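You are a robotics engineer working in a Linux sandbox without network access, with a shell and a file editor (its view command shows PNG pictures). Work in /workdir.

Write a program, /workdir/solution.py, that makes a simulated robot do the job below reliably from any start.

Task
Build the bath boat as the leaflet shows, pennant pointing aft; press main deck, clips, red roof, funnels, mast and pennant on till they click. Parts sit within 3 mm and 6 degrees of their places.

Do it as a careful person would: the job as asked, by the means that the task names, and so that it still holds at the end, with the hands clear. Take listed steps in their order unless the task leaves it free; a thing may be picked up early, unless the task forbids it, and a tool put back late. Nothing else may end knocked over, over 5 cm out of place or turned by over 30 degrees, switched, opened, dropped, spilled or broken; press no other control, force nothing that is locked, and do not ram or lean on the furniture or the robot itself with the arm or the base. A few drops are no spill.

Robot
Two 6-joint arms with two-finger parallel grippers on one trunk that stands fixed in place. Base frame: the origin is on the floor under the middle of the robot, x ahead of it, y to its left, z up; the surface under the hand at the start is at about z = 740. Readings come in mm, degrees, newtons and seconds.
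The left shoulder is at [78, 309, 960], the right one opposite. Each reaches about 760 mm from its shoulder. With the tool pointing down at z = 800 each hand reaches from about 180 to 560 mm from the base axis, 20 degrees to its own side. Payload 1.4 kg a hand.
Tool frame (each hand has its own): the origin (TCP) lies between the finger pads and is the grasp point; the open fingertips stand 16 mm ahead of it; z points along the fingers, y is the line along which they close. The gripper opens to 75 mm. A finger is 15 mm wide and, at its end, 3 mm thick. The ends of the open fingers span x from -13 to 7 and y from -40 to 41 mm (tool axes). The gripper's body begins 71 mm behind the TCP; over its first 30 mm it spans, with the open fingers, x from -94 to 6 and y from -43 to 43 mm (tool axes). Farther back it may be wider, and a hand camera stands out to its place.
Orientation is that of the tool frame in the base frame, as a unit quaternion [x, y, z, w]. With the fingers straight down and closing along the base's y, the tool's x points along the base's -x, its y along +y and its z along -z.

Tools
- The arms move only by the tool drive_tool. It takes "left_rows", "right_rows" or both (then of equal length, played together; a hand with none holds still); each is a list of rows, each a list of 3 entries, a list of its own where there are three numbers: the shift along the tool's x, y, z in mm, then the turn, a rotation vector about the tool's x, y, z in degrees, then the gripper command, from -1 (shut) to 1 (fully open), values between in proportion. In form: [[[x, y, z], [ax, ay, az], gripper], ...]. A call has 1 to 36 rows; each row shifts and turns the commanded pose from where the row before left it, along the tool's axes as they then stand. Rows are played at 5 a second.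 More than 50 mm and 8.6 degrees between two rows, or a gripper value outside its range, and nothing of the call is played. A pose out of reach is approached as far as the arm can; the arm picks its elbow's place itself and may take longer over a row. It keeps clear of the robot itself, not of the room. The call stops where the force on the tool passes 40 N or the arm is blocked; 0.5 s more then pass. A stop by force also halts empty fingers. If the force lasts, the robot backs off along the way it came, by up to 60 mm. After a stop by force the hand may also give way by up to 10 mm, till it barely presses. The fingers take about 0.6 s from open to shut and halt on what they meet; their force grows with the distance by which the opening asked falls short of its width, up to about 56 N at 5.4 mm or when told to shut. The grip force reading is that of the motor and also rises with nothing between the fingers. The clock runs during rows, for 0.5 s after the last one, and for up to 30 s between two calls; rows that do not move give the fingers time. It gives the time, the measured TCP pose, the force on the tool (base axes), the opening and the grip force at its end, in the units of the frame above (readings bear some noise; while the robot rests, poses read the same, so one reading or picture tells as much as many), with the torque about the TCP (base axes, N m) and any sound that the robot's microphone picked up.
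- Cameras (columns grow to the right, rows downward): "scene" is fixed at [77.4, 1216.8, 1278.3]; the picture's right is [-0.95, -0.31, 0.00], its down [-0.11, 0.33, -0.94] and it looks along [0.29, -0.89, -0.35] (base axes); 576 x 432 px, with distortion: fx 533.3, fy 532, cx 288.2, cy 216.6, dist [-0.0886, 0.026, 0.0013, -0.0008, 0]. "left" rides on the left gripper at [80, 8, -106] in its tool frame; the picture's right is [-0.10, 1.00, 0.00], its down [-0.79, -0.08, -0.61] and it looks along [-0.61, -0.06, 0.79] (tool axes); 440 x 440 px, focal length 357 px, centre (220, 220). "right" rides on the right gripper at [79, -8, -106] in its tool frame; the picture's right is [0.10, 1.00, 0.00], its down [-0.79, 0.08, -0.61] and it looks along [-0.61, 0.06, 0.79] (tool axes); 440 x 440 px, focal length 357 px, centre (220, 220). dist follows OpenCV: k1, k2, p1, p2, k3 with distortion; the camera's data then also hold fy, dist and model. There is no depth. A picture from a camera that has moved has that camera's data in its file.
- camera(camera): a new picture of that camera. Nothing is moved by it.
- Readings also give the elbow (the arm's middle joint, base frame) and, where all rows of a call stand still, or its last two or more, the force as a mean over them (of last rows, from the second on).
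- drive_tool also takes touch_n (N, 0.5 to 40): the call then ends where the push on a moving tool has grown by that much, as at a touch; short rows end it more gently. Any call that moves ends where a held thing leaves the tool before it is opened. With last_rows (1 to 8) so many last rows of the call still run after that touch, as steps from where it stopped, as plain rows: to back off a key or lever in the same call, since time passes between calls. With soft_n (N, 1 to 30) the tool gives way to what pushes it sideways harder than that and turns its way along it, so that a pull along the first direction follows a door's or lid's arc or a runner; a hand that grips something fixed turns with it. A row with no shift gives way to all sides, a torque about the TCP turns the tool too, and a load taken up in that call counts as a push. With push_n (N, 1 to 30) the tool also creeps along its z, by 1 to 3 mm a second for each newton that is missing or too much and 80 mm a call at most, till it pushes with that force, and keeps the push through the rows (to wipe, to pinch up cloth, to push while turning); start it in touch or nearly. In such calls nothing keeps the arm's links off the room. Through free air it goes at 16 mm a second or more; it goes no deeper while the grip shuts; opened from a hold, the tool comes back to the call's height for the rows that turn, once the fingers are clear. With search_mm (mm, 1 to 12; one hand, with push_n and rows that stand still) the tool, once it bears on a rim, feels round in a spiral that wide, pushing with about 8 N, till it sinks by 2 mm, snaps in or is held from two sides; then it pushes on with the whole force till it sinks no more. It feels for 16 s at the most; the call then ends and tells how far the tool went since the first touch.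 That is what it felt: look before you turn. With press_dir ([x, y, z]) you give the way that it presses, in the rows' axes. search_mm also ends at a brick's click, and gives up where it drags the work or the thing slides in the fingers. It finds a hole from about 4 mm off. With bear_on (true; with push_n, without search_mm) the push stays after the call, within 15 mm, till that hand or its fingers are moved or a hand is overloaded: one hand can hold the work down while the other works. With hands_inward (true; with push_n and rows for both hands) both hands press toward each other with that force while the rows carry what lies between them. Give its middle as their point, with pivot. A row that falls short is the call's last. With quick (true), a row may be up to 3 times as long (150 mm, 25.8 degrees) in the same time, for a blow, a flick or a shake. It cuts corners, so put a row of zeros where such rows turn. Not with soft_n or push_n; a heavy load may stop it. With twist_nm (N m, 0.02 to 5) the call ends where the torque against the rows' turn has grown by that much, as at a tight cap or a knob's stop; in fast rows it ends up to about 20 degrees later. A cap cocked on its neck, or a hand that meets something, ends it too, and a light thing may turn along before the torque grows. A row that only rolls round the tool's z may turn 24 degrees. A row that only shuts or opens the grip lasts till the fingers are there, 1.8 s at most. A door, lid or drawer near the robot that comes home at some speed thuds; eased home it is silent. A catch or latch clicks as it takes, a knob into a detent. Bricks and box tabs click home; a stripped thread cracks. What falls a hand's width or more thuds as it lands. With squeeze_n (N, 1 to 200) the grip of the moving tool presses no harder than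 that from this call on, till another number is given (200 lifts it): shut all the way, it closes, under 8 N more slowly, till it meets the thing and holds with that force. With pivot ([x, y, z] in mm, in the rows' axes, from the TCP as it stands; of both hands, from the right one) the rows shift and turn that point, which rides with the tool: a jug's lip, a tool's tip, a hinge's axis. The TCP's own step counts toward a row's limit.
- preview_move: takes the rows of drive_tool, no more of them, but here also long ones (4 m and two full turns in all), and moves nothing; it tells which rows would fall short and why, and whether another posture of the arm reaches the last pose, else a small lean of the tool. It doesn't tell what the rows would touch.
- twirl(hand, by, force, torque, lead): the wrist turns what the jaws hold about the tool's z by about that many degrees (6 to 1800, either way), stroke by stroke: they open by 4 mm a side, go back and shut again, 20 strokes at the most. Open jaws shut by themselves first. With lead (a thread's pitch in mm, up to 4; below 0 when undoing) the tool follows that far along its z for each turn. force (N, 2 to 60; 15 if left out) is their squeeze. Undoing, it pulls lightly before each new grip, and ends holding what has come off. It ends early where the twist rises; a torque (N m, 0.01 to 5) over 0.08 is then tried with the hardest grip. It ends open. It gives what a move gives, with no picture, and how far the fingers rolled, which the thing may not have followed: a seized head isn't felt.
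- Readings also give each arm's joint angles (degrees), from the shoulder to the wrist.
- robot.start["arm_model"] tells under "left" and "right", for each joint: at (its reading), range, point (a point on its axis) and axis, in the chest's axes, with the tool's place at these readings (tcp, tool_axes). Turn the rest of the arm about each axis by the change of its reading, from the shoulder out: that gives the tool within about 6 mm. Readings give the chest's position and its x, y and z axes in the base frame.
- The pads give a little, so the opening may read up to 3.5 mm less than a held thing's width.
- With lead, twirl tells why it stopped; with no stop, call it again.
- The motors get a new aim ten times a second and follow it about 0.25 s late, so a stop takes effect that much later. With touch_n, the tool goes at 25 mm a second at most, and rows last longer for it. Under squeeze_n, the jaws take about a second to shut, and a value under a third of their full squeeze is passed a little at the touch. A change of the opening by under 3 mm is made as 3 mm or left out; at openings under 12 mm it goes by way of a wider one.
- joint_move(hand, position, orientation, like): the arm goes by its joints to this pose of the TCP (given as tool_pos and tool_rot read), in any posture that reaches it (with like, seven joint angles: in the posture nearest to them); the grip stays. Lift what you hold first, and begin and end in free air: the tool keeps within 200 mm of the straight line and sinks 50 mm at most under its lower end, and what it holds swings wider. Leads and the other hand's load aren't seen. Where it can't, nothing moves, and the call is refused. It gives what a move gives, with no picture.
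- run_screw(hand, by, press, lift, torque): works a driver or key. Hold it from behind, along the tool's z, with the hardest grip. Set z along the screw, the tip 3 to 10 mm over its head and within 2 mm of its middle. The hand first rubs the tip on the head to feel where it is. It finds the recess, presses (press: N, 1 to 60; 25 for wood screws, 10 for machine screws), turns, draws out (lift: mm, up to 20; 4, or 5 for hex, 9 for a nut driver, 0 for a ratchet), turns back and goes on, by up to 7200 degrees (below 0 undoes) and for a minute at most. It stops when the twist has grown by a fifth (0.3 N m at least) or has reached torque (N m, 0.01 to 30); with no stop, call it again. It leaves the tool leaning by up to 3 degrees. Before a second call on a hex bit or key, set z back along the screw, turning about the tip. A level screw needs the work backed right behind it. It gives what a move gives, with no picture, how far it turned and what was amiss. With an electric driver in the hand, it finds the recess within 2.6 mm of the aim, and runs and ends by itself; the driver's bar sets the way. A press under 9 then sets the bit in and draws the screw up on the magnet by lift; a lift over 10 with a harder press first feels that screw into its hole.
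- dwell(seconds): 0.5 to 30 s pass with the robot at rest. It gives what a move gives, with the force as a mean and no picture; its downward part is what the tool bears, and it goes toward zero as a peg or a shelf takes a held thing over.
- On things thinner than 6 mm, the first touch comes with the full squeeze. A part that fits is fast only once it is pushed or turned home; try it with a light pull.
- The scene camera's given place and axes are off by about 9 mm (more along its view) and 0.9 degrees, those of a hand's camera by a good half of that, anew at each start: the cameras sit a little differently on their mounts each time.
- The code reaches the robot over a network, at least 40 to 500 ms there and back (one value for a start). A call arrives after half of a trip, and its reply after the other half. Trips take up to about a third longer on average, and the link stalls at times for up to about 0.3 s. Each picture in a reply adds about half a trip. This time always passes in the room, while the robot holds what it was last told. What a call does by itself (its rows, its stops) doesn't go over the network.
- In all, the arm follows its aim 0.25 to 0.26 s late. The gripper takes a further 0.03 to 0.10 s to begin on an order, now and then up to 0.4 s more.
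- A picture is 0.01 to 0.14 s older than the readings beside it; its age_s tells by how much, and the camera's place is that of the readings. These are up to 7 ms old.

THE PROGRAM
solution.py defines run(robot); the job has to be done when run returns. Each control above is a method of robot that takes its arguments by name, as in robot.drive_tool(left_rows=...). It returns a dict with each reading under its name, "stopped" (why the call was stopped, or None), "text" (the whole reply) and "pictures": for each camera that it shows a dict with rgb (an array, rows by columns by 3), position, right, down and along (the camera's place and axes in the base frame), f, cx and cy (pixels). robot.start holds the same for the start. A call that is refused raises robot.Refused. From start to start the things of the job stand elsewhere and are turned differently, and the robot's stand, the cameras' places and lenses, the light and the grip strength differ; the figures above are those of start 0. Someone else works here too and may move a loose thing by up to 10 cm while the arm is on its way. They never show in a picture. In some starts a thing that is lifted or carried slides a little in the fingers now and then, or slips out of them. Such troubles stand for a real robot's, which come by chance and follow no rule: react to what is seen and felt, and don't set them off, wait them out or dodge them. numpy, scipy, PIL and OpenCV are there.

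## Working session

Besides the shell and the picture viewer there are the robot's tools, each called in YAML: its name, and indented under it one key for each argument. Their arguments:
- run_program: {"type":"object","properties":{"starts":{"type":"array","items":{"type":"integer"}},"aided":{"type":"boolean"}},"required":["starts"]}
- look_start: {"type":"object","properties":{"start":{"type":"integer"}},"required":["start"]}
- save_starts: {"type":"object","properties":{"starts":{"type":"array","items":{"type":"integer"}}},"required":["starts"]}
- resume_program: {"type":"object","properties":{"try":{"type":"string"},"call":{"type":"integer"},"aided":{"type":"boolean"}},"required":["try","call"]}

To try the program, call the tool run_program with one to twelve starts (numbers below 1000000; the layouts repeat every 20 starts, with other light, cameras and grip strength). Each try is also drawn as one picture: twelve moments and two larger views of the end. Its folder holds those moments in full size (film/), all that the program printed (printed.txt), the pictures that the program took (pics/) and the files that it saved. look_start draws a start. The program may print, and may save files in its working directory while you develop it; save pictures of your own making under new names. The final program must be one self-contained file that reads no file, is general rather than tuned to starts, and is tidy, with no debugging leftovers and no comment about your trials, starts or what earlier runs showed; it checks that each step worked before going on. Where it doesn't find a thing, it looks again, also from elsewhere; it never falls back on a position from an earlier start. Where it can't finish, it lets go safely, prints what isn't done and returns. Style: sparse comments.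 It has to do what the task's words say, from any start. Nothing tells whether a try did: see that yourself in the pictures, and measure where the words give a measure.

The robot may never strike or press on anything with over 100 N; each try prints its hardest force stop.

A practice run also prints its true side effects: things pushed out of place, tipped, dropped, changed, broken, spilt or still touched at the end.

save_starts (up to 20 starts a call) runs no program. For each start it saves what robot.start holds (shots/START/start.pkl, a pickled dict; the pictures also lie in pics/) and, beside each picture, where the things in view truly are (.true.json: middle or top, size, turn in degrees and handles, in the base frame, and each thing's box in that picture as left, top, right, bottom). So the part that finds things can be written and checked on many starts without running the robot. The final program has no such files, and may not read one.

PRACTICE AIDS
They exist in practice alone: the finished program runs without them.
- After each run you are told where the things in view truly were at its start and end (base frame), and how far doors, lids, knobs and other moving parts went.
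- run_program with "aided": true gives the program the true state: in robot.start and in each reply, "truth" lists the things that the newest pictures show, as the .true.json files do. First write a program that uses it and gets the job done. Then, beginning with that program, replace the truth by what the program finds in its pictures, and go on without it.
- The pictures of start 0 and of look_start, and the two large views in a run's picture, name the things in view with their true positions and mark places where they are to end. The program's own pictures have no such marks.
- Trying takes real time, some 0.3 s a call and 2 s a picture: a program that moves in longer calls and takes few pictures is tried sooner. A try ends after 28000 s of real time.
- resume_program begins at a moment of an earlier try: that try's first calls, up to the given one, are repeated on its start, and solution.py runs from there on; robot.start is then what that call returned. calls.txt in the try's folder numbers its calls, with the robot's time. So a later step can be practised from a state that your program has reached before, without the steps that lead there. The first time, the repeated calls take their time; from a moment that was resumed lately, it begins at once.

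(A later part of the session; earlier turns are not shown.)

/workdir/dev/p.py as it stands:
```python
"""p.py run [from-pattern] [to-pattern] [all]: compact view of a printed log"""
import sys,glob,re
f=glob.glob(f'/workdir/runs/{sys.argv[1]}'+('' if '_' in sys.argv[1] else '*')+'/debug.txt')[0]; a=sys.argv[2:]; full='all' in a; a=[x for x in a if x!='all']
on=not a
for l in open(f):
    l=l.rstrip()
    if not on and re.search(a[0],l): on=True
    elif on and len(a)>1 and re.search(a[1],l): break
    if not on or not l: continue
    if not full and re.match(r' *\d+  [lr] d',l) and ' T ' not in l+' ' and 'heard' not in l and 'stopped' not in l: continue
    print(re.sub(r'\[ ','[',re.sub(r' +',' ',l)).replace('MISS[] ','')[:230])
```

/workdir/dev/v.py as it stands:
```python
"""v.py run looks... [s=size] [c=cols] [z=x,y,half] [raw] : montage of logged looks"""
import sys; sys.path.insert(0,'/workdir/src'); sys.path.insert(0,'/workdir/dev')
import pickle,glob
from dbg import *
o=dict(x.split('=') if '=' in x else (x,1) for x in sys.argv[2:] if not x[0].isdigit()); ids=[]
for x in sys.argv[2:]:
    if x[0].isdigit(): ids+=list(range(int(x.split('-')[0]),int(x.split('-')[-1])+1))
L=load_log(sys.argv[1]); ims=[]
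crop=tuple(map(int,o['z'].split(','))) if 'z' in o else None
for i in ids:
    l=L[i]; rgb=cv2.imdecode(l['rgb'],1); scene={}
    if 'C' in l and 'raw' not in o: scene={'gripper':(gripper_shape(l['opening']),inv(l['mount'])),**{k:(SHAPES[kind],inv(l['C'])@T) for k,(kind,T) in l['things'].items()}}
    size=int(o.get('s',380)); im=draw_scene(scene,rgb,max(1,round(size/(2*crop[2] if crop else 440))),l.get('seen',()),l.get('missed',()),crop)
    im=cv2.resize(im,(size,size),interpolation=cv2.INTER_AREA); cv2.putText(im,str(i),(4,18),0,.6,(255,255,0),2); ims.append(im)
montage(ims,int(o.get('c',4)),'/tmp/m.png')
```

View /tmp/m.png

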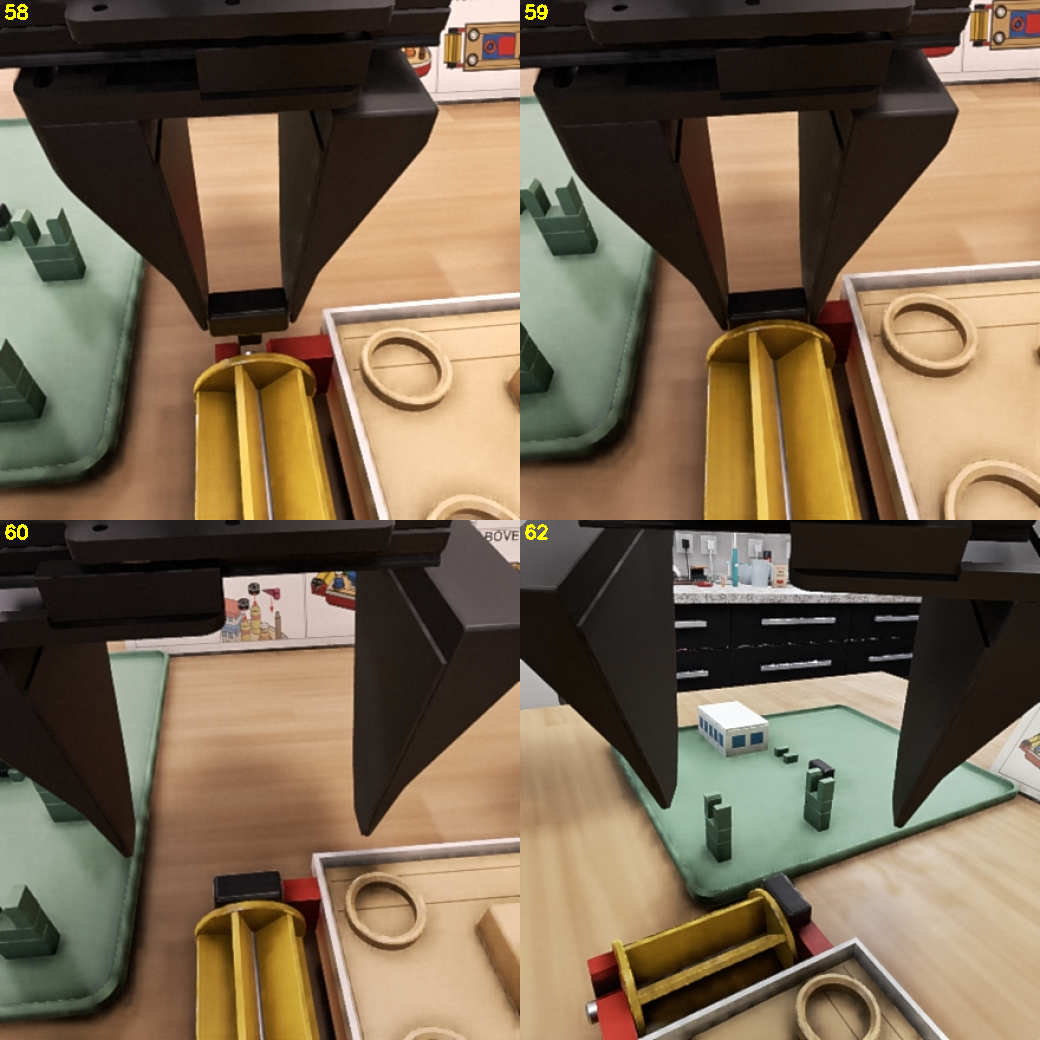

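```bash
cd /workdir; python3 dev/p.py 027_start12 ' 172 LOOK' ' 184 ' all | cut -c1-150; python3 dev/p.py 027_start15 ' 174 LOOK' ' 185 ' all| cut -c1-150;  python3 dev/p.py 027_start16 ' 188 LOOK' ' 200 ' all| cut -c1-150; for s in 8 17; do echo "#### $s"; python3 dev/p.py 027_start$s '===== port clip' '===== cabin' all | grep -E 'rel|grasp|PLACED|own|!!!' | cut -c1-150 | grep -E ' T |LOOK|PLACED|!!!' | grep -vE 'rel \[[-0-9. ]+ [-0-9.]+ [0-9][0-9]\.' ; done
```

```text
 172 LOOK#60 l clip:78 hull:65 wheel:84 clip:55 rel [0.3 3.2 14. -0.1 -0.1 -0.1] MOVED['clip 5[-117.3 -120.1 0.1]'] 1.2s
 173 l d[-0.4 0.4 -2.5] e[0.1 0. -0.1] F[-1 0 1] o24.6 rel [-0.1 2.8 11.5 -0.1 -0.2 0. ]
 174 l d[0. 0.1 0. ] e[0.3 0.2 0.6] F[1 -1 0] o24.6 rel [-0.2 2.8 11.5 -0.1 -0.2 0. ]
 175 l d[-1. 0.5 -1.4] e[-0.7 0.6 -0.8] F[0 0 0] o24.6 rel [-0.7 1.9 10.1 -0.1 -0.2 0. ]
 176 l d[0.7 -0.4 0.8] e[0.3 0. 0.4] F[-3 1 0] o24.6 rel [-0.3 2.5 10.9 -0.1 -0.2 0. ]
 177 l d[-0.2 0.3 -8.6] e[-0.2 -0.1 -0.2] F[0 0 1] o24.6 T rel [-0.6 2.4 2.3 -0. -0. -0. ]
 178 l d[-0.4 -0.5 -0.1] e[1.3 -0. -0.9] F[2 -1 0] o24.6 rel [-0.1 2.1 2.2 0.1 -0.1 -0. ]
 179 l d[-0.3 -0.5 0.7] e[1.1 -0.4 -0.2] F[4 -1 0] o24.6 rel [0.4 1.8 2.9 0.3 -0.3 -0. ]
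 180 l d[-0.4 -0.3 1. ] e[0.9 -0.5 0.6] F[3 0 -1] o24.6 rel [0.7 1.6 3.9 0.6 -0.4 -0. ]
 181 l d[-1.4 0.3 0.3] e[-0.3 -0.1 0.6] F[1 1 0] o24.6 rel [0.3 0.1 4.2 0.5 -0.4 -0. ]
 182 l d[-1. 1. -3.7] e[-1. 0.9 3.5] F[2 0 10] o24.6 T rel [-0.7 -1. 0.5 0.2 -0.2 -0. ]
 183 LOOK#61 l clip:91 hull:58 wheel:57 clip:61 rel [-0. -1. 0.6 0.3 -0.4 0.3] 1.5s
 174 LOOK#58 l clip:91 hull:73 deck:63 wheel:87 rel [-1.2 1.8 15.5 0.4 0. -0.1] 0.5s
 175 l d[0.3 -0.4 -4.1] e[-0.2 0.2 -0.7] F[-3 0 2] o25.1 rel [-0.8 2.1 11.4 0.3 0. 0.2]
 176 l d[0.3 -0.6 -0.5] e[0. -0. 0.] F[-1 0 0] o25.1 rel [-0.3 2.4 10.9 0.3 0.1 0.2]
 177 l d[1. 0.6 -8.2] e[1. 0.3 0.3] F[-1 0 1] o25.1 T rel [-0.8 3.5 2.8 0.4 0. 0.4]
 178 l d[-1.6 -0.7 -0.2] e[0.9 -0.2 -0.7] F[3 0 -1] o25.1 rel [-0. 1.9 2.5 0.3 -0.2 0.3]
 179 l d[-0.3 -0.3 0.7] e[1. -0.3 0. ] F[3 -1 0] o25.1 rel [0.2 1.7 3.2 0.5 -0.2 0.3]
 180 l d[-0.3 -0.1 -0.2] e[0.9 -0.2 -0.4] F[3 -1 -1] o25.1 rel [0.3 1.5 3. 0.8 -0.2 0.3]
 181 l d[-0.4 -0.4 0.8] e[0.7 -0.6 0.5] F[4 -1 0] o25.1 rel [0.7 1.2 3.8 1. -0.2 0.3]
 182 l d[-1.5 0.5 0.7] e[-0.8 -0.1 1.1] F[-4 2 0] o25.1 rel [0. -0.8 4.6 0. 0.1 0.1]
 183 l d[-0.3 1. -4.4] e[-0.3 1. 3.2] F[-2 1 8] o25.1 T rel [-1.1 -1.2 0.2 -0.4 0.2 0.2]
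 184 LOOK#59 l clip:95 hull:70 deck:66 wheel:73 rel [-0.4 -2.2 0.6 -0.3 -0.1 0.3] 0.6s
 188 LOOK#63 l clip:92 hull:74 deck:77 wheel:90 rel [1.1 2. 12.3 -0.1 -0.2 -0.2] 0.4s
 189 l d[0. 0.7 0. ] e[-0.3 -0. 1.2] F[0 0 1] o24.9 rel [0.3 2. 12.4 -0.2 -0.1 -0. ]
 190 l d[-0. 0.8 -1.1] e[-0.4 0.5 0.1] F[0 0 1] o24.9 rel [-0.5 2. 11.3 -0.1 -0.1 -0. ]
 191 l d[0.6 -0.3 -1.7] e[0.1 -0.1 -1.3] F[-1 0 0] o24.9 rel [-0.1 2.5 9.6 -0.3 -0.1 -0. ]
 192 l d[0.5 -0.2 -6.9] e[0.4 -0.4 0.1] F[0 0 1] o24.9 T rel [0.1 3.1 2.7 0. -0.1 -0.1]
 193 l d[-1.4 -0.7 -0.5] e[0.8 -0.8 -1.1] F[3 -1 -1] o24.9 rel [0.9 1.9 2.2 0.3 -0.4 -0.1]
 194 l d[-0.2 0.2 0.7] e[1.1 -0.4 -0.3] F[2 -1 -2] o24.9 rel [0.7 1.8 2.9 0.6 -0.5 -0.1]
 195 l d[-0.2 0.2 0.4] e[1. -0.2 -0. ] F[2 -1 0] o24.9 rel [0.5 1.6 3.3 0.7 -0.6 -0.1]
 196 l d[-0.2 0.4 0.8] e[0.9 0.1 0.7] F[3 -1 -1] o24.9 rel [0.1 1.5 4.2 0.8 -0.6 -0.1]
 197 l d[-2.3 -0.6 -0.1] e[-1.1 -0.4 0.5] F[-3 1 0] o24.9 rel [0.3 -1.1 4. 0. 0.1 -0.2]
 198 l d[-0.5 -0.1 -3.8] e[-0.5 -0.1 3.2] F[2 1 9] o24.9 T rel [0.3 -1.6 0.2 0. 0.2 -0.2]
 199 LOOK#64 l clip:96 hull:62 deck:73 wheel:66 rel [-0.1 -1.6 -0.2 0.1 0.1 0.2] 0.6s
#### 8
 165 LOOK#54 r hull:73 deck:73 funne:93 crown:93 green:89 0.6s
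 177 l d[-0.1 0.2 -7.2] e[-0. 0.1 1.2] F[-1 0 1] o25.1 T rel [-0.4 2.6 3.7 0.2 0.1 0.3]
 183 l d[-0.4 0.5 -2.3] e[-0.4 0.5 4. ] F[1 0 11] o25.1 T rel [0.2 0.8 1. 0.8 0. 0.2]
 184 LOOK#57 l clip:93 hull:67 deck:68 wheel:49 clip:64 rel [-0.1 0.5 1.5 0.9 -0.1 0.6] MOVED['clip 5[-122.5 -120.2 0.3]'] 1.4s
 185 l d[-0.4 -0.2 -0.5] e[2.7 -1.5 5.4] F[1 1 13] o25.1 T rel [0.2 0.2 1. 1.1 -0.2 0.5]
 186 l d[-0.1 0.1 -0.5] e[4. -2.1 6.7] F[0 0 16] o25.1 T rel [0. 0. 0.6 0.9 -0.1 0.5]
 187 l d[0.1 -0.1 -1.2] e[5.4 -2.9 7.3] F[1 1 18] o25.1 T rel [0. 0.1 -0.6 1. 0. 0.4] {'heard': 'snap'}
 188 l d[0.9 -1. 1.6] e[0.2 -0.6 1.7] F[2 0 5] o25.1 T rel [1. 1. 1. 1. 0. 0.4]
 192 LOOK#58 l hull:73 deck:66 wheel:51 clip:42 clip:93 own[-0.3 0.3 0.6 -0.1 -0.2 0.1] 0.8s
 PLACED port clip [-0.3 0.3 0.6 -0.1 -0.2 0.1] click True hull [358. 48.9 740.9] -89.8
!!!!! 197 Trouble: there is no way to grip the clip
!!!!! 200 Trouble: the clip is not where it was
!!!!! 203 Trouble: there is no way to grip the clip
 219 LOOK#71 r hull:71 deck:74 funne:96 crown:94 green:92 0.5s
 230 l d[-0. 0.2 -7.7] e[0. 0.4 1.1] F[0 0 1] o25.1 T rel [-0.5 -2.5 3.5 -0.1 0.1 -0.2]
 236 l d[-0.8 0.5 -2.2] e[-0.8 0.5 4. ] F[-3 1 23] o25.1 T rel [-0.9 -1.8 1. -0.7 0.3 -0.1]
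 237 LOOK#74 l clip:78 hull:76 deck:79 wheel:45 clip:88 rel [-0.3 -0.2 1.9 -0.3 0.3 -0.4] 0.5s
 238 l d[0.5 0.9 0.2] e[3.2 -1.6 4.9] F[0 0 23] o25.1 T rel [-1.1 0.2 2.1 -0.6 0.3 -0.5]
 239 l d[-0.3 -0.7 -0.9] e[4. -3.1 5.2] F[-2 0 23] o25.1 T rel [-0.5 -0.1 1.2 -0.6 0.3 -0.6] {'heard': 'snap'}
 240 l d[0.4 -0.8 0.5] e[0.7 -0.8 2.2] F[-1 1 14] o25.1 T rel [0.3 0.3 1.7 -0.6 0.2 -0.6]
 244 LOOK#75 l hull:81 deck:78 wheel:59 clip:75 clip:91 own[-0.1 0.5 0.6 0.1 -0. -0.1] 0.5s
 PLACED starboard clip [-0.1 0.5 0.6 0.1 -0. -0.1] click True hull [356.9 49.1 741.2] -89.9
#### 17
 167 LOOK#53 r hull:71 deck:68 funne:80 sun:93 crown:91 0.8s
 180 l d[0.9 0.4 -7.1] e[1. 0.5 0.9] F[0 0 1] o24.8 T rel [-0.2 3.4 3.3 0.3 0.2 0.5]
 186 l d[-0.2 -0.3 -2.5] e[-0.2 -0.3 4.2] F[1 0 9] o24.8 T rel [0.7 0.6 1.2 0.9 -0.1 0.2]
 187 LOOK#56 l clip:93 hull:60 deck:72 wheel:69 rel [-0.1 0.1 1.8 1. -0.2 0.7] 1.9s
 188 l d[-0.2 -0.5 -0.7] e[1.2 -1.2 5.3] F[-1 1 13] o24.8 T rel [0.3 -0.1 1.1 1. -0. 0.6]
 189 l d[-0.1 0.4 -0.2] e[1.6 -1.1 6.8] F[2 0 17] o24.8 T rel [-0.1 -0.1 0.9 1.1 -0. 0.6]
 190 l d[0.1 0.7 -0.3] e[2.3 -0.8 8.1] F[-1 0 16] o24.8 T rel [-0.8 -0.1 0.6 1.1 0.1 0.6]
 191 l d[-0.2 0.1 -1.2] e[2.6 -1. 8.6] F[1 0 20] o24.8 T rel [-0.9 -0.2 -0.6 1.2 0.1 0.6] {'heard': 'snap'}
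 192 l d[1.1 -0.5 1.5] e[0.7 0.4 1.5] F[-5 2 4] o24.8 T rel [-0.4 0.7 0.9 1. 0.1 0.5]
 196 LOOK#57 l hull:74 deck:72 wheel:72 clip:87 own[0.1 0.2 0.4 -0. -0.1 0.2] 1.2s
 PLACED port clip [0.1 0.2 0.4 -0. -0.1 0.2] click True hull [360.8 52.5 740.5] -90.0
 210 LOOK#62 r hull:68 deck:68 funne:86 sun:95 crown:90 0.6s
 219 l d[-0.2 0.6 -8.8] e[0. 0.8 0.3] F[-1 0 1] o25.2 T rel [-0.7 -2.7 2.6 0.6 0.2 0.4]
 223 l d[-0.9 -0. -2.3] e[-0.9 -0. 4.5] F[-1 0 15] o25.2 T rel [-0.3 -1.4 1.4 -0.1 0.6 0.4]
 224 LOOK#65 l clip:83 hull:79 deck:81 wheel:71 clip:86 rel [0.2 0.3 2.2 0. 0.5 0.1] 0.5s
 225 l d[-0.3 -0. -0.5] e[0.2 -1.3 4.4] F[0 0 18] o25.2 T rel [0.1 0.1 1.6 0.2 0.6 0. ]
 226 l d[0.3 0.8 -0. ] e[0.7 -0.9 5.6] F[0 0 21] o25.2 T rel [-0.6 0.5 1.6 0.3 0.5 0.2]
 227 l d[-0.3 -0.1 -0.4] e[0.5 -1.4 6.3] F[0 0 25] o25.2 T rel [-0.5 0.2 1.2 0.3 0.5 0.2]
 228 l d[0.3 0.2 -0. ] e[0.9 -1.5 7.4] F[-2 1 25] o25.2 T rel [-0.8 0.4 1.2 0.2 0.6 0.2]
 229 l d[-1. 0.3 -0.8] e[0.2 -1.5 7.7] F[-1 0 27] o25.2 T rel [-1.1 -0.6 0.3 0.1 0.5 0.2]
 230 l d[-1.2 -0.2 -0.9] e[-0.8 -2. 8. ] F[-1 0 27] o25.2 T rel [-0.9 -1.8 -0.6 -0.1 0.6 -0. ]
 231 l d[-0.9 1.1 -1.5] e[-1.5 -1.4 7.7] F[-1 0 28] o25.2 T rel [-2.1 -2.8 -2. -0.3 0.7 0.2]
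 232 l d[-0.6 0.8 -1.1] e[-1.9 -0.9 7.8] F[-1 0 30] o25.2 T rel [-2.9 -3.5 -3.1 -0.5 0.8 0.2]
 233 l d[0. 0.1 -0.2] e[-1.8 -1.1 8.7] F[-2 0 32] o25.2 T rel [-3. -3.5 -3.3 -0.5 0.8 0.2]
 234 l d[-0.1 0.3 -0.3] e[-1.7 -1.2 9.5] F[-2 0 36] o25.2 T rel [-3.3 -3.6 -3.6 -0.3 0.7 0.2]
 235 l d[3.9 -3.2 5.8] e[0.5 -0.4 2.7] F[-1 1 10] o25.2 T rel [0.1 0.6 2.2 0.2 0.4 -0.1]
 239 LOOK#66 l hull:80 deck:81 wheel:79 clip:83 clip:90 own[0.1 0.7 1.1 0. 0.1 -0.1] 0.4s
 253 LOOK#69 l hull:77 deck:86 wheel:80 clip:72 clip:79 funne:98 own[-0. 0.3 1.2 -0. 0.3 0.4] 0.5s
 PLACED starboard clip [-0. 0.3 1.2 -0. 0.3 0.4] click True hull [360.6 53.1 740.6] -89.9
```

```bash
cd /workdir; python3 dev/v.py 027_start12 52 55 60 64 s=520 c=2; python3 dev/p.py 027_start8 'PLACED port clip' '===== cabin' | cut -c1-200 | head -24
```

```text
 PLACED port clip [-0.3 0.3 0.6 -0.1 -0.2 0.1] click True hull [358. 48.9 740.9] -89.8
===== starboard clip call 192 t 248.0
 grasp NONE clip 5 [405.6 265.4 747. ]
 197 LOOK#60+ l hull:81 wheel:87 cabin:92 clip:50 clip:41 MOVED['clip 5[-1.1 12.2 0.4]'] 1.4s
!!!!! 197 Trouble: there is no way to grip the clip
===== starboard clip call 197 t 255.6
 grasp clip 5 left yaw -68 pitch 15 spin 0 at [0. -3.5 10. ] gap 0.8 cost 13.0 thing [404.6 277.6 747.4] -158.0 tilt 5 0.3s
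 200 LOOK#62+ l hull:78 deck:65 wheel:59 clip:42 sun:82 clip:62 funne:94 green:77 funne:86 MOVED['clip 5[-10.1 -9.9 13.6]'] 1.6s
!!!!! 200 Trouble: the clip is not where it was
===== starboard clip call 200 t 261.5
 grasp NONE clip 5 [394.5 267.7 761. ]
 203 LOOK#64+ l hull:78 wheel:62 deck:75 clip:78 MISS['clip 5'] 1.5s
!!!!! 203 Trouble: there is no way to grip the clip
===== starboard clip call 203 t 266.0
 205 LOOK#65 l hull:69 wheel:63 deck:82 cabin:82 clip:83 MISS['clip 5'] 0.7s
 207 LOOK#66 l cabin:86 clip:85 FOUND['clip 5'] 0.5s
 grasp clip 5 left yaw 3 pitch 10 spin 0 at [0. 0. 10.] gap 1.3 cost 7.5 thing [526.6 385. 747. ] -87.0 tilt 0 0.2s
 209 LOOK#67 l cabin:89 clip:78 0.2s
 212 LOOK#68 l cabin:84 clip:78 0.2s
 215 LOOK#69 l clip:89 cabin:89 slip[-0.5 0. -0.4 -0.2 -1. 0.3] 0.2s
 217 LOOK#70 r hull:70 deck:75 sun:81 green:78 0.5s
 219 LOOK#71 r hull:71 deck:74 funne:96 crown:94 green:92 0.5s
 223 r d[0.5 -0.1 -4.9] e[-0.4 0. 7.5] F[3 0 15] o0.0 T
 225 LOOK#72 l clip:83 hull:84 deck:81 wheel:42 clip:91 sun:98 rel [-0.6 -2.7 45.6 -0.2 0.5 -0.2] 0.4s
```

View /tmp/m.png

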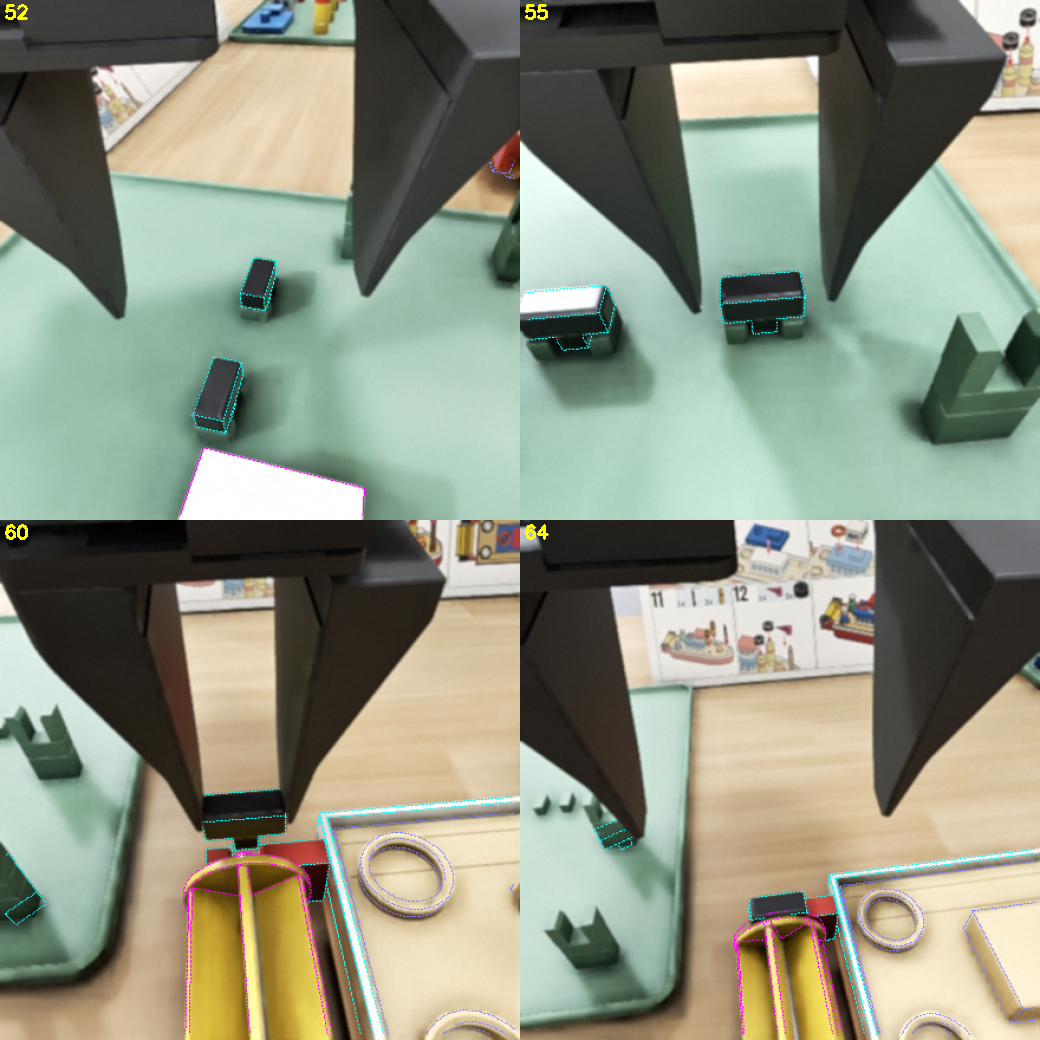

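```bash
cd /workdir; python3 dev/p.py 027_start8 '===== mast' '===== port funnel' | cut -c1-190 | head -50; echo; python3 dev/p.py 027_start11 '===== port crown' 'xxxx' | cut -c1-190 | head -36
```

```text
===== mast call 524 t 666.3
 grasp mast 15 right yaw -15 pitch 15 spin 0 at [0. 0. 32.] gap 6.4 cost 2.3 thing [564.1 -276.8 744.5] -90.1 tilt 0 0.4s
 526 LOOK#148 r funne:83 mast:79 funne:79 0.3s
 528 LOOK#149 r funne:84 mast:80 0.2s
 531 LOOK#150 r funne:82 mast:76 0.3s
 535 LOOK#151 r mast:80 funne:86 0.2s
 537 LOOK#152 r mast:83 hull:91 deck:81 wheel:77 roof:70 orang:77 funne:81 crown:96 crown:95 penna:89 0.7s
 539 LOOK#153 r mast:83 hull:87 deck:77 orang:76 wheel:51 roof:64 funne:93 crown:94 crown:96 rel [-1. 0.4 33.7 0.4 0.2 0. ] 0.8s
 541 LOOK#154 r mast:81 hull:86 deck:80 orang:77 wheel:72 crown:93 crown:92 rel [0.3 0.8 14.3 -0.1 -0.2 -0.1] 0.8s
 544 r d[-0.1 0.5 -8.8] e[-0.4 0.8 0.1] F[0 0 1] o10.8 T rel [-0.4 -0.5 4. -0. -0.2 0.1]
 545 r d[0.4 -0.8 -3.5] e[0.2 -0.2 3.6] F[1 1 12] o10.8 T rel [0.4 -0. 0.5 -0. -0.2 0.1]
 546 LOOK#155 r mast:78 hull:84 deck:80 orang:78 crown:95 crown:95 rel [0. 0.3 1.5 0. -0. 0.1] 0.6s
 547 r d[-1.4 0.5 -0.6] e[3.9 4.3 5.9] F[1 1 15] o10.8 T rel [-0.4 -0.8 0.9 0.3 -0.1 0.4]
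 548 r d[0.5 -1.2 -0.5] e[6.2 4.6 7.5] F[0 1 19] o10.8 T rel [0.7 -0.3 0.4 0.3 0. 0.3]
 549 r d[-0.3 0.3 -0.4] e[7.8 6.4 9. ] F[-1 -1 21] o10.8 T rel [0.5 -0.7 -0. 0.2 -0.1 0.3]
 550 r d[-0.2 -0.8 -1.1] e[9.5 7.1 9.9] F[-2 -1 25] o10.8 T rel [1.5 -1.3 -1.1 -0.3 -0.3 0.3]
 551 r d[-1.8 -0.7 -1.3] e[9.6 7.9 10.5] F[-1 0 25] o10.8 T rel [2.3 -3.1 -2.4 -0.3 -0.4 0.3]
 552 r d[-0.3 -0.9 -2.1] e[11.2 8.5 10.4] F[-1 0 26] o10.8 T rel [3.4 -3.7 -4.5 -0.7 -0.6 0.4]
 553 r d[2.8 3.7 5. ] e[-0.1 0.9 2.7] F[-1 0 14] o10.8 T rel [-0.7 -0.3 0.6 0.1 -0. 0.5]
 554 r d[0.3 0.2 1.9] e F[0 0 0] o25.8 T
 557 LOOK#156 r hull:92 deck:78 wheel:69 roof:68 mast:83 orang:77 funne:89 funne:92 crown:96 own[0.1 0.6 0.5 0.2 -0. 0. ] 1.0s
 grasp mast 15 right yaw 45 pitch 10 spin 0 at [0. 0. 82.4] gap 40.8 cost 2.0 thing [357.2 -71.2 781.1] -89.9 tilt 1 0.1s
 559 LOOK#157 r hull:76 deck:65 sun:48 cabin:47 roof:72 wheel:66 wheel:80 mast:76 orang:77 blue:75 crown:83 clip:90 1.3s
 561 LOOK#158 r hull:73 deck:63 sun:43 cabin:45 roof:75 wheel:63 wheel:79 mast:77 orang:77 blue:75 green:83 clip:87 clip:78 1.5s
 563 r d[0.7 0.7 -6. ] e[0.7 1.2 3.5] F[3 2 10] o0.0 T
 564 r d[-1.2 -1.9 -0.4] e[2.2 1.2 5.2] F[-1 -1 10] o0.0 T
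 565 r d[-1.3 -1.3 -0.6] e[1.9 0.7 6.6] F[-1 -1 14] o0.0 T
 566 r d[-2.5 -1.5 -0.5] e[0.5 0. 8. ] F[0 0 16] o0.0 T
 567 r d[-0.8 -0.9 -0.8] e[0.8 -0. 9.1] F[-2 -1 20] o0.0 T
 568 r d[-0.3 -0.1 -0.5] e[1.6 0.7 10.5] F[-1 -1 22] o0.0 T
 569 r d[-1.7 -0.3 -0.8] e[1. 1.2 11.7] F[0 0 25] o0.0 T
 570 r d[-0.7 -0.6 -1.4] e[1.4 1.5 12.3] F[-1 -1 27] o0.0 T
 571 r d[-0.6 -0.4 -1.6] e[1.9 2. 12.6] F[0 0 27] o0.0 T
 574 LOOK#159 r hull:77 deck:64 sun:47 cabin:47 roof:77 wheel:64 wheel:78 mast:79 orang:78 blue:77 crown:82 clip:84 own[-0.4 0.2 0.8 0.3 0.1 -0. ] 1.3s
!!!!! 574 Trouble: the mast does not sit right
===== mast call 574 t 732.6
 grasp mast 15 right yaw 60 pitch 10 spin 0 at [0. 0. 32.] gap 8.9 cost 1.7 thing [356.9 -70.9 781.5] -89.8 tilt 1 0.8s
 576 LOOK#160 r hull:80 deck:61 sun:41 roof:80 wheel:59 wheel:79 mast:74 orang:79 green:83 own[-0.5 0.2 0.8 0.3 0.2 -0. ] 1.2s
 579 LOOK#161 r hull:78 deck:65 cabin:50 sun:40 mast:73 orang:67 blue:55 clip:87 own[-0.5 0.2 1. 0.4 0.3 -0. ] 1.2s
 586 LOOK#162 r mast:74 hull:81 deck:69 sun:62 wheel:58 roof:66 wheel:51 orang:80 blue:73 clip:91 slip[-0.2 -0. -1.5 0.4 -1.1 -0.1] rel [0.3 -1.8 30.9 0.9 0.8 0.4] 1.2s
 588 LOOK#163 r mast:71 hull:80 deck:70 sun:45 roof:76 wheel:55 wheel:73 orang:75 blue:72 clip:90 1.2s
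 590 LOOK#164 r mast:74 hull:81 deck:66 sun:58 wheel:60 roof:65 wheel:56 orang:74 blue:76 clip:94 rel [0.3 0.1 31.9 -0.1 0.2 0.3] 1.2s
 592 LOOK#165 r mast:72 hull:79 deck:67 sun:67 wheel:65 roof:59 wheel:49 orang:79 blue:78 clip:87 rel [0.9 -1.4 13.7 -0.1 0.2 -0.1] 1.2s
 594 r d[0.5 1.5 -6.2] e[0.5 1.4 2.1] F[0 -1 1] o10.8 T rel [-1.3 0.3 6. -0.2 0.2 -0. ]
 595 r d[-0.7 0.1 -4.3] e[-0.3 1.6 4.8] F[-2 -2 9] o10.8 T rel [-1.4 -0.5 1.7 -0.3 0.1 -0.1]
 596 LOOK#166 r mast:71 hull:77 deck:68 sun:64 wheel:69 roof:48 orang:64 blue:69 clip:83 rel [-0.3 -0.2 2.1 -0.2 0.1 -0.2] 1.2s
 597 r d[-0. 0.2 -0.2] e[2.4 2.7 6.7] F[2 1 13] o10.8 T rel [-0.5 -0.1 1.9 0. 0.2 -0.1]
 598 r d[-0. -0.1 -0.3] e[3.5 3.3 8.3] F[1 1 15] o10.8 T rel [-0.4 -0. 1.6 0. 0.2 -0.1]
 599 r d[-0.2 0.3 -0.8] e[4.3 4.3 9.4] F[-1 -1 19] o10.8 T rel [-0.5 -0.5 0.9 -0.3 -0. -0.1]
 600 r d[-0. -0.3 -0.3] e[5.4 4.8 11. ] F[0 0 22] o10.8 T rel [-0.2 -0.5 0.5 -0.3 -0. -0.1]

===== port crown call 714 t 1041.4
 grasp crown 19 right yaw 60 pitch 10 spin 0 at [0. 0. 3.] gap 2.1 cost 4.4 thing [473.6 -216.3 744.6] -90.1 tilt 0 1.0s
 716 LOOK#184 r hull:65 deck:79 funne:72 mast:65 crown:80 orang:65 crown:83 1.5s
 718 LOOK#185 r hull:59 crown:62 funne:76 crown:91 0.5s
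 721 LOOK#186 r crown:47 crown:90 0.4s
 725 LOOK#187 r crown:76 hull:51 crown:91 0.4s
 727 LOOK#188 r crown:68 hull:85 sun:48 roof:71 wheel:68 wheel:81 penna:48 funne:56 funne:63 orang:68 blue:58 life:40 green:54 clip:78 rel [1.3 -1.7 46.2 0.4 0.2 0.5] 2.1s
 729 LOOK#189 r crown:67 hull:91 sun:49 roof:72 wheel:65 penna:48 wheel:79 funne:60 funne:63 orang:63 blue:58 life:62 clip:83 rel [0.5 0.8 14.3 0.1 -0.1 0.2] 2.1s
 735 r d[1. 2.2 -4.9] e[0.9 2.1 2.6] F[1 1 4] o24.0 T rel [-2.2 0.4 6.3 0.2 0.1 0.3]
 737 LOOK#190 r crown:63 hull:84 sun:44 roof:67 wheel:56 penna:52 wheel:76 funne:62 funne:61 orang:54 blue:55 life:58 clip:71 rel [-0.7 1.1 15.7 0. -0. 0.1] 2.0s
 743 r d[0.5 0.8 -5.4] e[0.4 0.7 2.9] F[-1 -1 5] o24.0 T rel [-3.9 1.6 6.5 0.1 0. 0.3]
 745 LOOK#191 r crown:66 hull:87 sun:47 roof:69 wheel:63 penna:52 wheel:80 funne:62 funne:63 orang:64 blue:60 life:69 clip:79 rel [-2. 2.3 13.8 -0.1 -0.1 -0.3] 2.0s
 751 r d[-0. 1. -5.9] e[0. 0.9 2. ] F[3 2 2] o24.0 T rel [-2.2 -0.1 5.6 0.4 0.4 -0.3]
 752 r d[-0.2 0.1 -7. ] e[-0.2 1.1 1.6] F[-1 -1 1] o24.0 T rel [-2.2 -0.2 -1.4 0.4 0.4 -0.3]
 753 LOOK#192 r crown:66 hull:90 sun:46 penna:53 roof:79 wheel:62 funne:64 wheel:81 funne:61 orang:58 blue:65 clip:82 rel [-0.8 0.7 -1.3 0.4 0.4 -0.4] 2.2s
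 754 r d[-0.5 0.9 0.4] e[0.2 0.8 0.9] F[-1 0 0] o24.0 T rel [-1.8 0.2 -0.9 0.5 0.5 -0.4]
 755 r d[-0.6 -0.3 0.8] e F[-1 -1 0] o39.0 T
 758 LOOK#193 r hull:89 deck:49 sun:54 roof:68 wheel:75 funne:63 penna:41 funne:62 crown:64 orang:65 blue:51 green:52 clip:81 clip:74 own[0. -0. -0.3 -0.2 -0.4 0. ] 1.9s
 PLACED port crown [0. -0. -0.3 -0.2 -0.4 0. ] click False hull [362. 47.8 742.1] -90.2
===== starboard crown call 758 t 1104.5
 grasp crown 20 right yaw 45 pitch 10 spin 0 at [0. 0. 3.] gap 2.2 cost 4.1 thing [473.3 -155.9 744.8] -90.1 tilt 0 1.2s
 760 LOOK#194 r hull:72 funne:73 crown:80 0.5s
 762 LOOK#195 r crown:49 0.4s
 766 LOOK#197+ r MISS['crown 20'] 0.7s
 767 r d[-0.2 0.7 0.3] e F[-1 0 1] o39.0 T
!!!!! 768 Trouble: the fingers missed the crown
===== starboard crown call 768 t 1120.1
 771 LOOK#198 r hull:61 mast:73 crown:81 FOUND['crown 20'] 0.7s
 grasp crown 20 right yaw 60 pitch 10 spin 0 at [0. 0. 3.] gap 2.2 cost 4.1 thing [473.3 -155.9 744.8] -90.1 tilt 0 1.2s
 773 LOOK#199 r hull:70 deck:65 funne:75 sun:52 mast:72 orang:65 green:61 crown:76 crown:70 roof:53 1.0s
 775 LOOK#200 r hull:68 funne:78 crown:53 0.6s
 778 LOOK#201 r hull:47 crown:47 0.5s
 782 LOOK#202 r crown:75 hull:67 funne:72 0.5s
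 784 LOOK#203 r crown:70 hull:79 deck:65 penna:70 roof:56 wheel:58 wheel:63 funne:56 mast:90 orang:55 funne:64 crown:46 blue:56 green:46 clip:63 rel [-1.9 -0.3 45.4 -0.2 0.2 0.5] 1.8s
 786 LOOK#204 r crown:57 hull:71 deck:58 penna:61 mast:80 roof:66 funne:60 orang:58 funne:61 crown:42 blue:54 green:50 clip:67 rel [-0.7 0.7 14.1 0.1 0.3 0.1] 2.1s
 788 r d[-0.2 1. -8.5] e[-0.2 1. 0.3] F[0 0 1] o24.2 T rel [-1.3 0. 3.9 0.4 0.6 0.1]
```

```bash
cd /workdir; python3 dev/v.py 027_start11 186 195 197 201 s=400 c=4 raw z=220,170,80; cp /tmp/m.png /tmp/m1.png; python3 dev/p.py 027_start8 ' 600 r' '===== port funnel' | cut -c1-190 | head -30; cat src/vis.py
```

```text
from geo import *

# Hue and its tolerance in degrees, then the ranges of saturation and of value.
PALETTE = {
    'red': (5, 6, 0.68, 1.0, 0.1, 1.0),
    'orange': (27, 6, 0.76, 1.0, 0.25, 1.0),
    'brown': (26, 7, 0.62, 0.78, 0.12, 0.58),
    'skin': (29, 7, 0.5, 0.76, 0.25, 1.0),
    'tan': (47, 14, 0.3, 0.68, 0.42, 1.0),
    'yellow': (47, 8, 0.7, 1.0, 0.2, 1.0),
    'green': (131, 14, 0.47, 0.8, 0.12, 1.0),
    'blue': (213, 11, 0.6, 1.0, 0.12, 1.0),
    'glass': (198, 22, 0.3, 0.9, 0.1, 0.7),
    'pink': (338, 12, 0.48, 0.78, 0.2, 1.0),
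    'white': (0, 180, 0.0, 0.25, 0.48, 1.0),
    'steel': (0, 180, 0.0, 0.22, 0.3, 1.0),
    'black': (0, 180, 0.0, 0.4, 0.0, 0.3),
    'finger': (0, 180, 0.0, 1.0, 0.0, 0.34),
    'tray': (130, 16, 0.24, 0.4, 0.25, 1.0),
}
COLOURS = list(PALETTE)
FOCAL, MIDDLE, SIDE = 356.8, 219.5, 440
GAMMA, DARK = 1.5, 0.12


class Shape:
    """Triangles and edges of a union of solids."""

    def __init__(self, *solids):
        points, tris, edges = [], [], []
        for V, faces, bevel in solids:
            base, sides = sum(map(len, points)), {}
            points.append(V)
            for face, colour in faces:
                normal = unit(np.cross(V[face], np.roll(V[face], -1, 0)).sum(0))
                tris += [(base + np.array([face[0], a, b]), normal, COLOURS.index(colour))
                         for a, b in zip(face[1:], face[2:])]
                for a, b in zip(face, face[1:] + face[:1]):
                    sides[a, b] = normal, colour
            edges += [(base + a, base + b, *sides[a, b], *sides[b, a], bevel) for a, b in sides if a < b]
        self.V = np.vstack(points)
        self.tris, self.normals, self.colours = map(np.array, zip(*tris))
        self.a, self.b, self.n1, c1, self.n2, c2, self.bevel = map(np.array, zip(*edges))
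        self.crease = ((self.n1 * self.n2).sum(1) < 0.82) | (c1 != c2)
        self.centre = (self.V.min(0) + self.V.max(0)) / 2
        self.radius = norm(self.V - self.centre).max()

    @cached_property
    def skin(self):
        """Points spread over the surface, about 3 mm apart."""
        points = []
        for a, b, c in self.V[self.tris]:
            n = int(max(norm(b - a), norm(c - a)) / 2) + 2
            u, v = np.meshgrid(np.linspace(0, 1, n), np.linspace(0, 1, n))
            points.append(a + np.c_[u[u + v < 1.001], v[u + v < 1.001]] @ [b - a, c - a])
        points = np.vstack([self.V] + points)
        return points[np.unique(np.round(points / 2.5), axis=0, return_index=True)[1]]


def project(X):
    return X[..., :2] / np.maximum(X[..., 2:], 1.0) * FOCAL + MIDDLE


def rays(uv):
    return np.concatenate([(uv - MIDDLE) / FOCAL, np.ones_like(uv[..., :1])], -1)


def in_frame(uv, border=4):
    return ((uv >= border) & (uv <= SIDE - 1 - border)).all(-1)


def cast(uv, scene):
    """Depth, normal, colour and owner of the nearest surface at each pixel; scene maps names to (shape, pose)."""
    D = rays(uv)
    depth, normal = np.full(len(D), 1e5), np.zeros((len(D), 3))
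    colour, owner = np.full(len(D), -1), np.full(len(D), '', object)
    for name, (shape, T) in scene.items():
        V = apply(T, shape.V)
        q = project(V)
        near = np.flatnonzero((uv >= q.min(0)).all(1) & (uv <= q.max(0)).all(1) & (depth > V[:, 2].min()))
        if not len(near):
            continue
        N = shape.normals @ T[:3, :3].T
        d = (N * V[shape.tris[:, 0]]).sum(1)
        front = np.flatnonzero(d < 0)
        P = V[shape.tris[front]]
        W, ray = np.cross(P, np.roll(P, -1, 1)).astype(np.float32), D[near].astype(np.float32)
        i, j = np.nonzero((ray @ W[:, 0].T <= 0) & (ray @ W[:, 1].T <= 0) & (ray @ W[:, 2].T <= 0))
        i, j = near[i], front[j]
        z = d[j] / np.minimum((D[i] * N[j]).sum(1), -1e-9)
        order = np.argsort(-z)
        order = order[z[order] < depth[i[order]]]
        i, j = i[order], j[order]
        depth[i], normal[i], colour[i], owner[i] = z[order], N[j], shape.colours[j], name
    return depth, normal, colour, owner


def edge_points(shape, T, step):
    """Points on the outline and the creases: in the part's frame, with their normals in the picture."""
    eye = inv(T)[:3, 3]
    A, B = shape.V[shape.a], shape.V[shape.b]
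    ray = unit(eye - (A + B) / 2)
    f1, f2 = (shape.n1 * ray).sum(1), (shape.n2 * ray).sum(1)
    rim = (f1 > 0) != (f2 > 0)
    a, b = apply(T, A), apply(T, B)
    use = (rim | (shape.crease & (np.minimum(f1, f2) > 0.1))) & (np.minimum(a[:, 2], b[:, 2]) > 15)
    length = np.minimum(norm(project(a) - project(b)), 900) * use
    count = np.diff(np.r_[0, np.round(np.cumsum(length) / step)]).astype(int)
    e = np.repeat(np.arange(len(A)), count)
    t = (np.arange(len(e)) - np.repeat(np.cumsum(count) - count, count) + 0.5) / count[e]
    P = A[e] + t[:, None] * (B - A)[e]
    mid = unit(shape.n1 + shape.n2)[e]
    side = unit(np.cross((B - A)[e], eye - P))
    side *= np.sign((side * mid).sum(1) + 1e-9)[:, None]
    half = np.maximum((mid * shape.n1[e]).sum(1), 0.5)[:, None]
    rounded = P + shape.bevel[e, None] * (np.where(rim[e, None], side, mid) - mid / half)
    return {'P': rounded, 'sharp': P, 'n': unit((side @ T[:3, :3].T)[:, :2]), 'e': e, 't': t}


def pick(table, rows):
    return {key: value[rows] for key, value in table.items()}


def visible_edges(name, scene, up, step=3.0, gap=1.8):
    """The edge points of one thing that show, with what is expected on their two sides."""
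    shape, T = scene[name]
    s = edge_points(shape, T, step)
    s = pick(s, in_frame(project(apply(T, s['P']))))
    X = apply(T, s['sharp'])
    uv = project(X)
    hits = cast(np.vstack([uv, uv - gap * s['n'], uv + gap * s['n']]), scene)
    depth, normal, colour, owner = (h.reshape(3, len(X), *h.shape[1:]) for h in hits)
    ahead = X[:, 2] - depth
    facing = np.abs((normal[0] * unit(X)).sum(1))
    shows = ahead[0] * np.maximum(facing, 0.25) < 0.7
    shows &= ~((owner[1:] != name) & (ahead[1:] > 4)).any(0) & (owner[1:] == name).any(0)
    flat = (colour[1] == colour[2]) & ((normal[1] * normal[2]).sum(1) > 0.9)
    shows &= ~(flat & (depth[2] - depth[1] < 3))
    s.update(inner=colour[1], outer=colour[2], rise=(normal[2] - normal[1]) @ up - flat,
             outline=(owner[1] == name) & (owner[2] != name))
    return pick(s, shows)


def hsv(image):
    """Hue, value, and a saturation that is freed of the camera's tone curve."""
    top, low = image.max(2), image.min(2)
    return cv2.cvtColor(image, cv2.COLOR_RGB2HSV)[..., 0], 1 - (low + 0.02) * (1.2 - top) / (1.2 - low) / (top + 0.02), top


def warmth_of(rgb):
    """Log ratios of red to blue on the pale green trays: their median tells the colour cast."""
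    image = cv2.GaussianBlur(rgb.astype(np.float32) / 255, (0, 0), 1.5)[::4, ::4].copy()
    h, s, v = hsv(image)
    tray = image[(abs(h - 125) < 45) & (abs(s - 0.32) < 0.13) & (abs(v - 0.6) < 0.28)]
    return np.log(tray[:, 0] / tray[:, 2]) + 0.04


def brightness(colours):
    """What a step in colour is measured against; highlights count less, as the camera flattens them."""
    return (norm(colours) + DARK) * np.clip(2.4 - 2 * np.abs(colours.mean(-1)) ** (1 / GAMMA), 0.45, 1)


class Picture:
    def __init__(self, rgb, warmth=0.0):
        image = rgb.astype(np.float32) / 255
        self.image = image ** GAMMA
        image = cv2.GaussianBlur(image, (0, 0), 0.7)
        gains = np.exp(np.float32([-0.5, 0, 0.5]) * np.float32(warmth) * (1 - image.min(2, keepdims=True) ** 10))
        balanced = np.minimum(image * gains, 1)
        h, s, v = hsv(np.where(image > 0.97, balanced.max(2, keepdims=True), balanced))

        def within(x, low, high, soft):
            return np.exp(-0.5 * (np.maximum(np.maximum(low - x, x - high), 0) / soft) ** 2)

        tint = np.array([within(wrap(h - hue), -span, span, 4) * within(s, s0, s1, 0.045)
                         for hue, span, s0, s1, _, _ in PALETTE.values()])
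        glare = within(v, 0.55, 1, 0.06) * np.array([within(wrap(h - hue), -span - 6, span, 4) * (s < s1) * (s0 > 0.45)
                                                     for hue, span, s0, s1, _, _ in PALETTE.values()])
        tint[[COLOURS.index('white'), COLOURS.index('steel')]] *= 1 - 0.8 * tint[-1] * (v > 0.25)
        self.like = tint * [within(v, v0, v1, 0.06) for *_, v0, v1 in PALETTE.values()]
        shaded = tint * [within(v, v0 / 2, v1, 0.06) for *_, v0, v1 in PALETTE.values()]
        self.maybe = np.maximum(np.max([self.like, 0.8 * shaded, 0.45 * glare], 0), 0.7 * within(v, 0, 0.14, 0.05))
        self.maybe[COLOURS.index('steel')].clip(0.6, out=self.maybe[COLOURS.index('steel')])
        soft = cv2.GaussianBlur(self.image, (0, 0), 1.3)
        gx, gy = (cv2.Sobel(soft, cv2.CV_32F, *d) / 4 / brightness(soft)[..., None] for d in ((1, 0), (0, 1)))
        self.tensor = np.stack([(gx * gx).sum(2), 2 * (gx * gy).sum(2), (gy * gy).sum(2)], -1)

    def sides(self, s, inside, outside):
        """How well the colours at these places suit the two sides of each edge."""
        def suits(uv, own, other):
            x, y = np.moveaxis(np.clip(np.round(uv), 0, SIDE - 1).astype(int), -1, 0)
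            return np.where(own < 0, 1 - 0.7 * self.like[other, y, x], self.maybe[own, y, x])

        inner, outer = s['inner'][:, None], s['outer'][:, None]
        return (0.2 + 0.8 * suits(inside, inner, outer)) * (0.2 + 0.8 * suits(outside, outer, inner))

    def match(self, s, uv, reach):
        """Offset to the most fitting edge along each normal, and how good that edge is."""
        k = np.arange(-reach - 2, reach + 2.01, 0.5)
        line = uv[:, None] + k[:, None] * s['n'][:, None]
        across = (s['n'][:, ::-1] * [1, -1])[:, None]
        profile = sum(cv2.remap(self.image, (line + o * across).astype(np.float32), None, cv2.INTER_CUBIC,
                                borderMode=cv2.BORDER_REPLICATE) for o in (-1, 0, 1)) / 3
        change = profile[:, 5:-3] - profile[:, 3:-5]
        slope = norm(change)
        contrast = slope / brightness(profile[:, 4:-4])
        shaded = (s['inner'] == s['outer']) & (np.abs(s['rise']) > 0.5)
        wrong_way = shaded[:, None] & (change.sum(2) * s['rise'][:, None] < 0)
        good = np.minimum(contrast / 0.1, np.sqrt(contrast / 0.1)) * self.sides(s, line[:, :-8], line[:, 8:])
        good *= np.where(wrong_way, 0.3, 1.0)
        k = k[4:-4]
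        peak = (slope[:, 1:-1] >= slope[:, :-2]) & (slope[:, 1:-1] > slope[:, 2:])
        score = peak * (good * np.exp(-0.5 * (k / (0.7 * reach)) ** 2))[:, 1:-1]
        i, j = np.arange(len(uv)), score.argmax(1) + 1
        left, top, right = slope[i, j - 1], slope[i, j], slope[i, j + 1]
        fine = np.clip(0.5 * (left - right) / np.minimum(left - 2 * top + right, -1e-6), -1, 1)
        return k[j] + 0.5 * fine, np.minimum(good[i, j], 1.0) * peak[i, j - 1]

    def agreement(self, s, uv):
        """How well the edges lie over real ones, for many layouts uv[point, layout] at once."""
        x, y = np.moveaxis(np.clip(np.round(uv), 0, SIDE - 1).astype(int), -1, 0)
        nx, ny = s['n'].T
        edge = np.einsum('ijk,ik->ij', self.tensor[y, x], np.c_[nx * nx, nx * ny, ny * ny].astype(np.float32))
        step = 2.5 * s['n'][:, None]
        return (np.minimum(np.sqrt(np.abs(edge)) / 0.12, 1) * self.sides(s, uv - step, uv + step)).mean(0)


def edge_terms(s, T, offset, weight, is_round=False):
    """Normal equations for a small move of a thing in its own frame, allowing for a common bias of its edges."""
    X = apply(T, s['P'])
    G = np.c_[s['n'], -(s['n'] * X[:, :2]).sum(1) / X[:, 2]] * FOCAL / X[:, 2:] @ T[:3, :3]
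    J = np.c_[G, np.radians(np.cross(s['P'], G)) * [1, 1, not is_round], s['n'], s['outline']]
    H, g = J.T @ (J * weight[:, None]), J.T @ (weight * offset)
    K = H[:6, 6:] @ np.linalg.inv(H[6:, 6:] + np.diag([40, 40, 12]))
    H, g = H[:6, :6] - K @ H[6:, :6], g[:6] - K @ g[6:]
    limit = np.linalg.inv(np.eye(6) + H * np.repeat([0.1, 0.07], 3) ** 2)
    return limit @ H, limit @ g


def edge_weight(offset, strength, reach):
    scale = 0.35 * reach
    return 0.3 * (strength / (1 + (offset / scale) ** 2) / scale) ** 2


def silhouette(shape, T, colour=None, shrink=1):
    V = apply(T, shape.V)[shape.tris]
    front = ((shape.normals @ T[:3, :3].T * V[:, 0]).sum(1) < 0) & (V[..., 2].min(1) > 10)
    if colour is not None:
        front &= shape.colours == colour
    mask = np.zeros((SIDE // shrink, SIDE // shrink), np.uint8)
    for corners in np.round(((project(V[front]) + 0.5) / shrink - 0.5) * 8).astype(np.int32):
        cv2.fillConvexPoly(mask, corners, 1, shift=3)
    return mask
```

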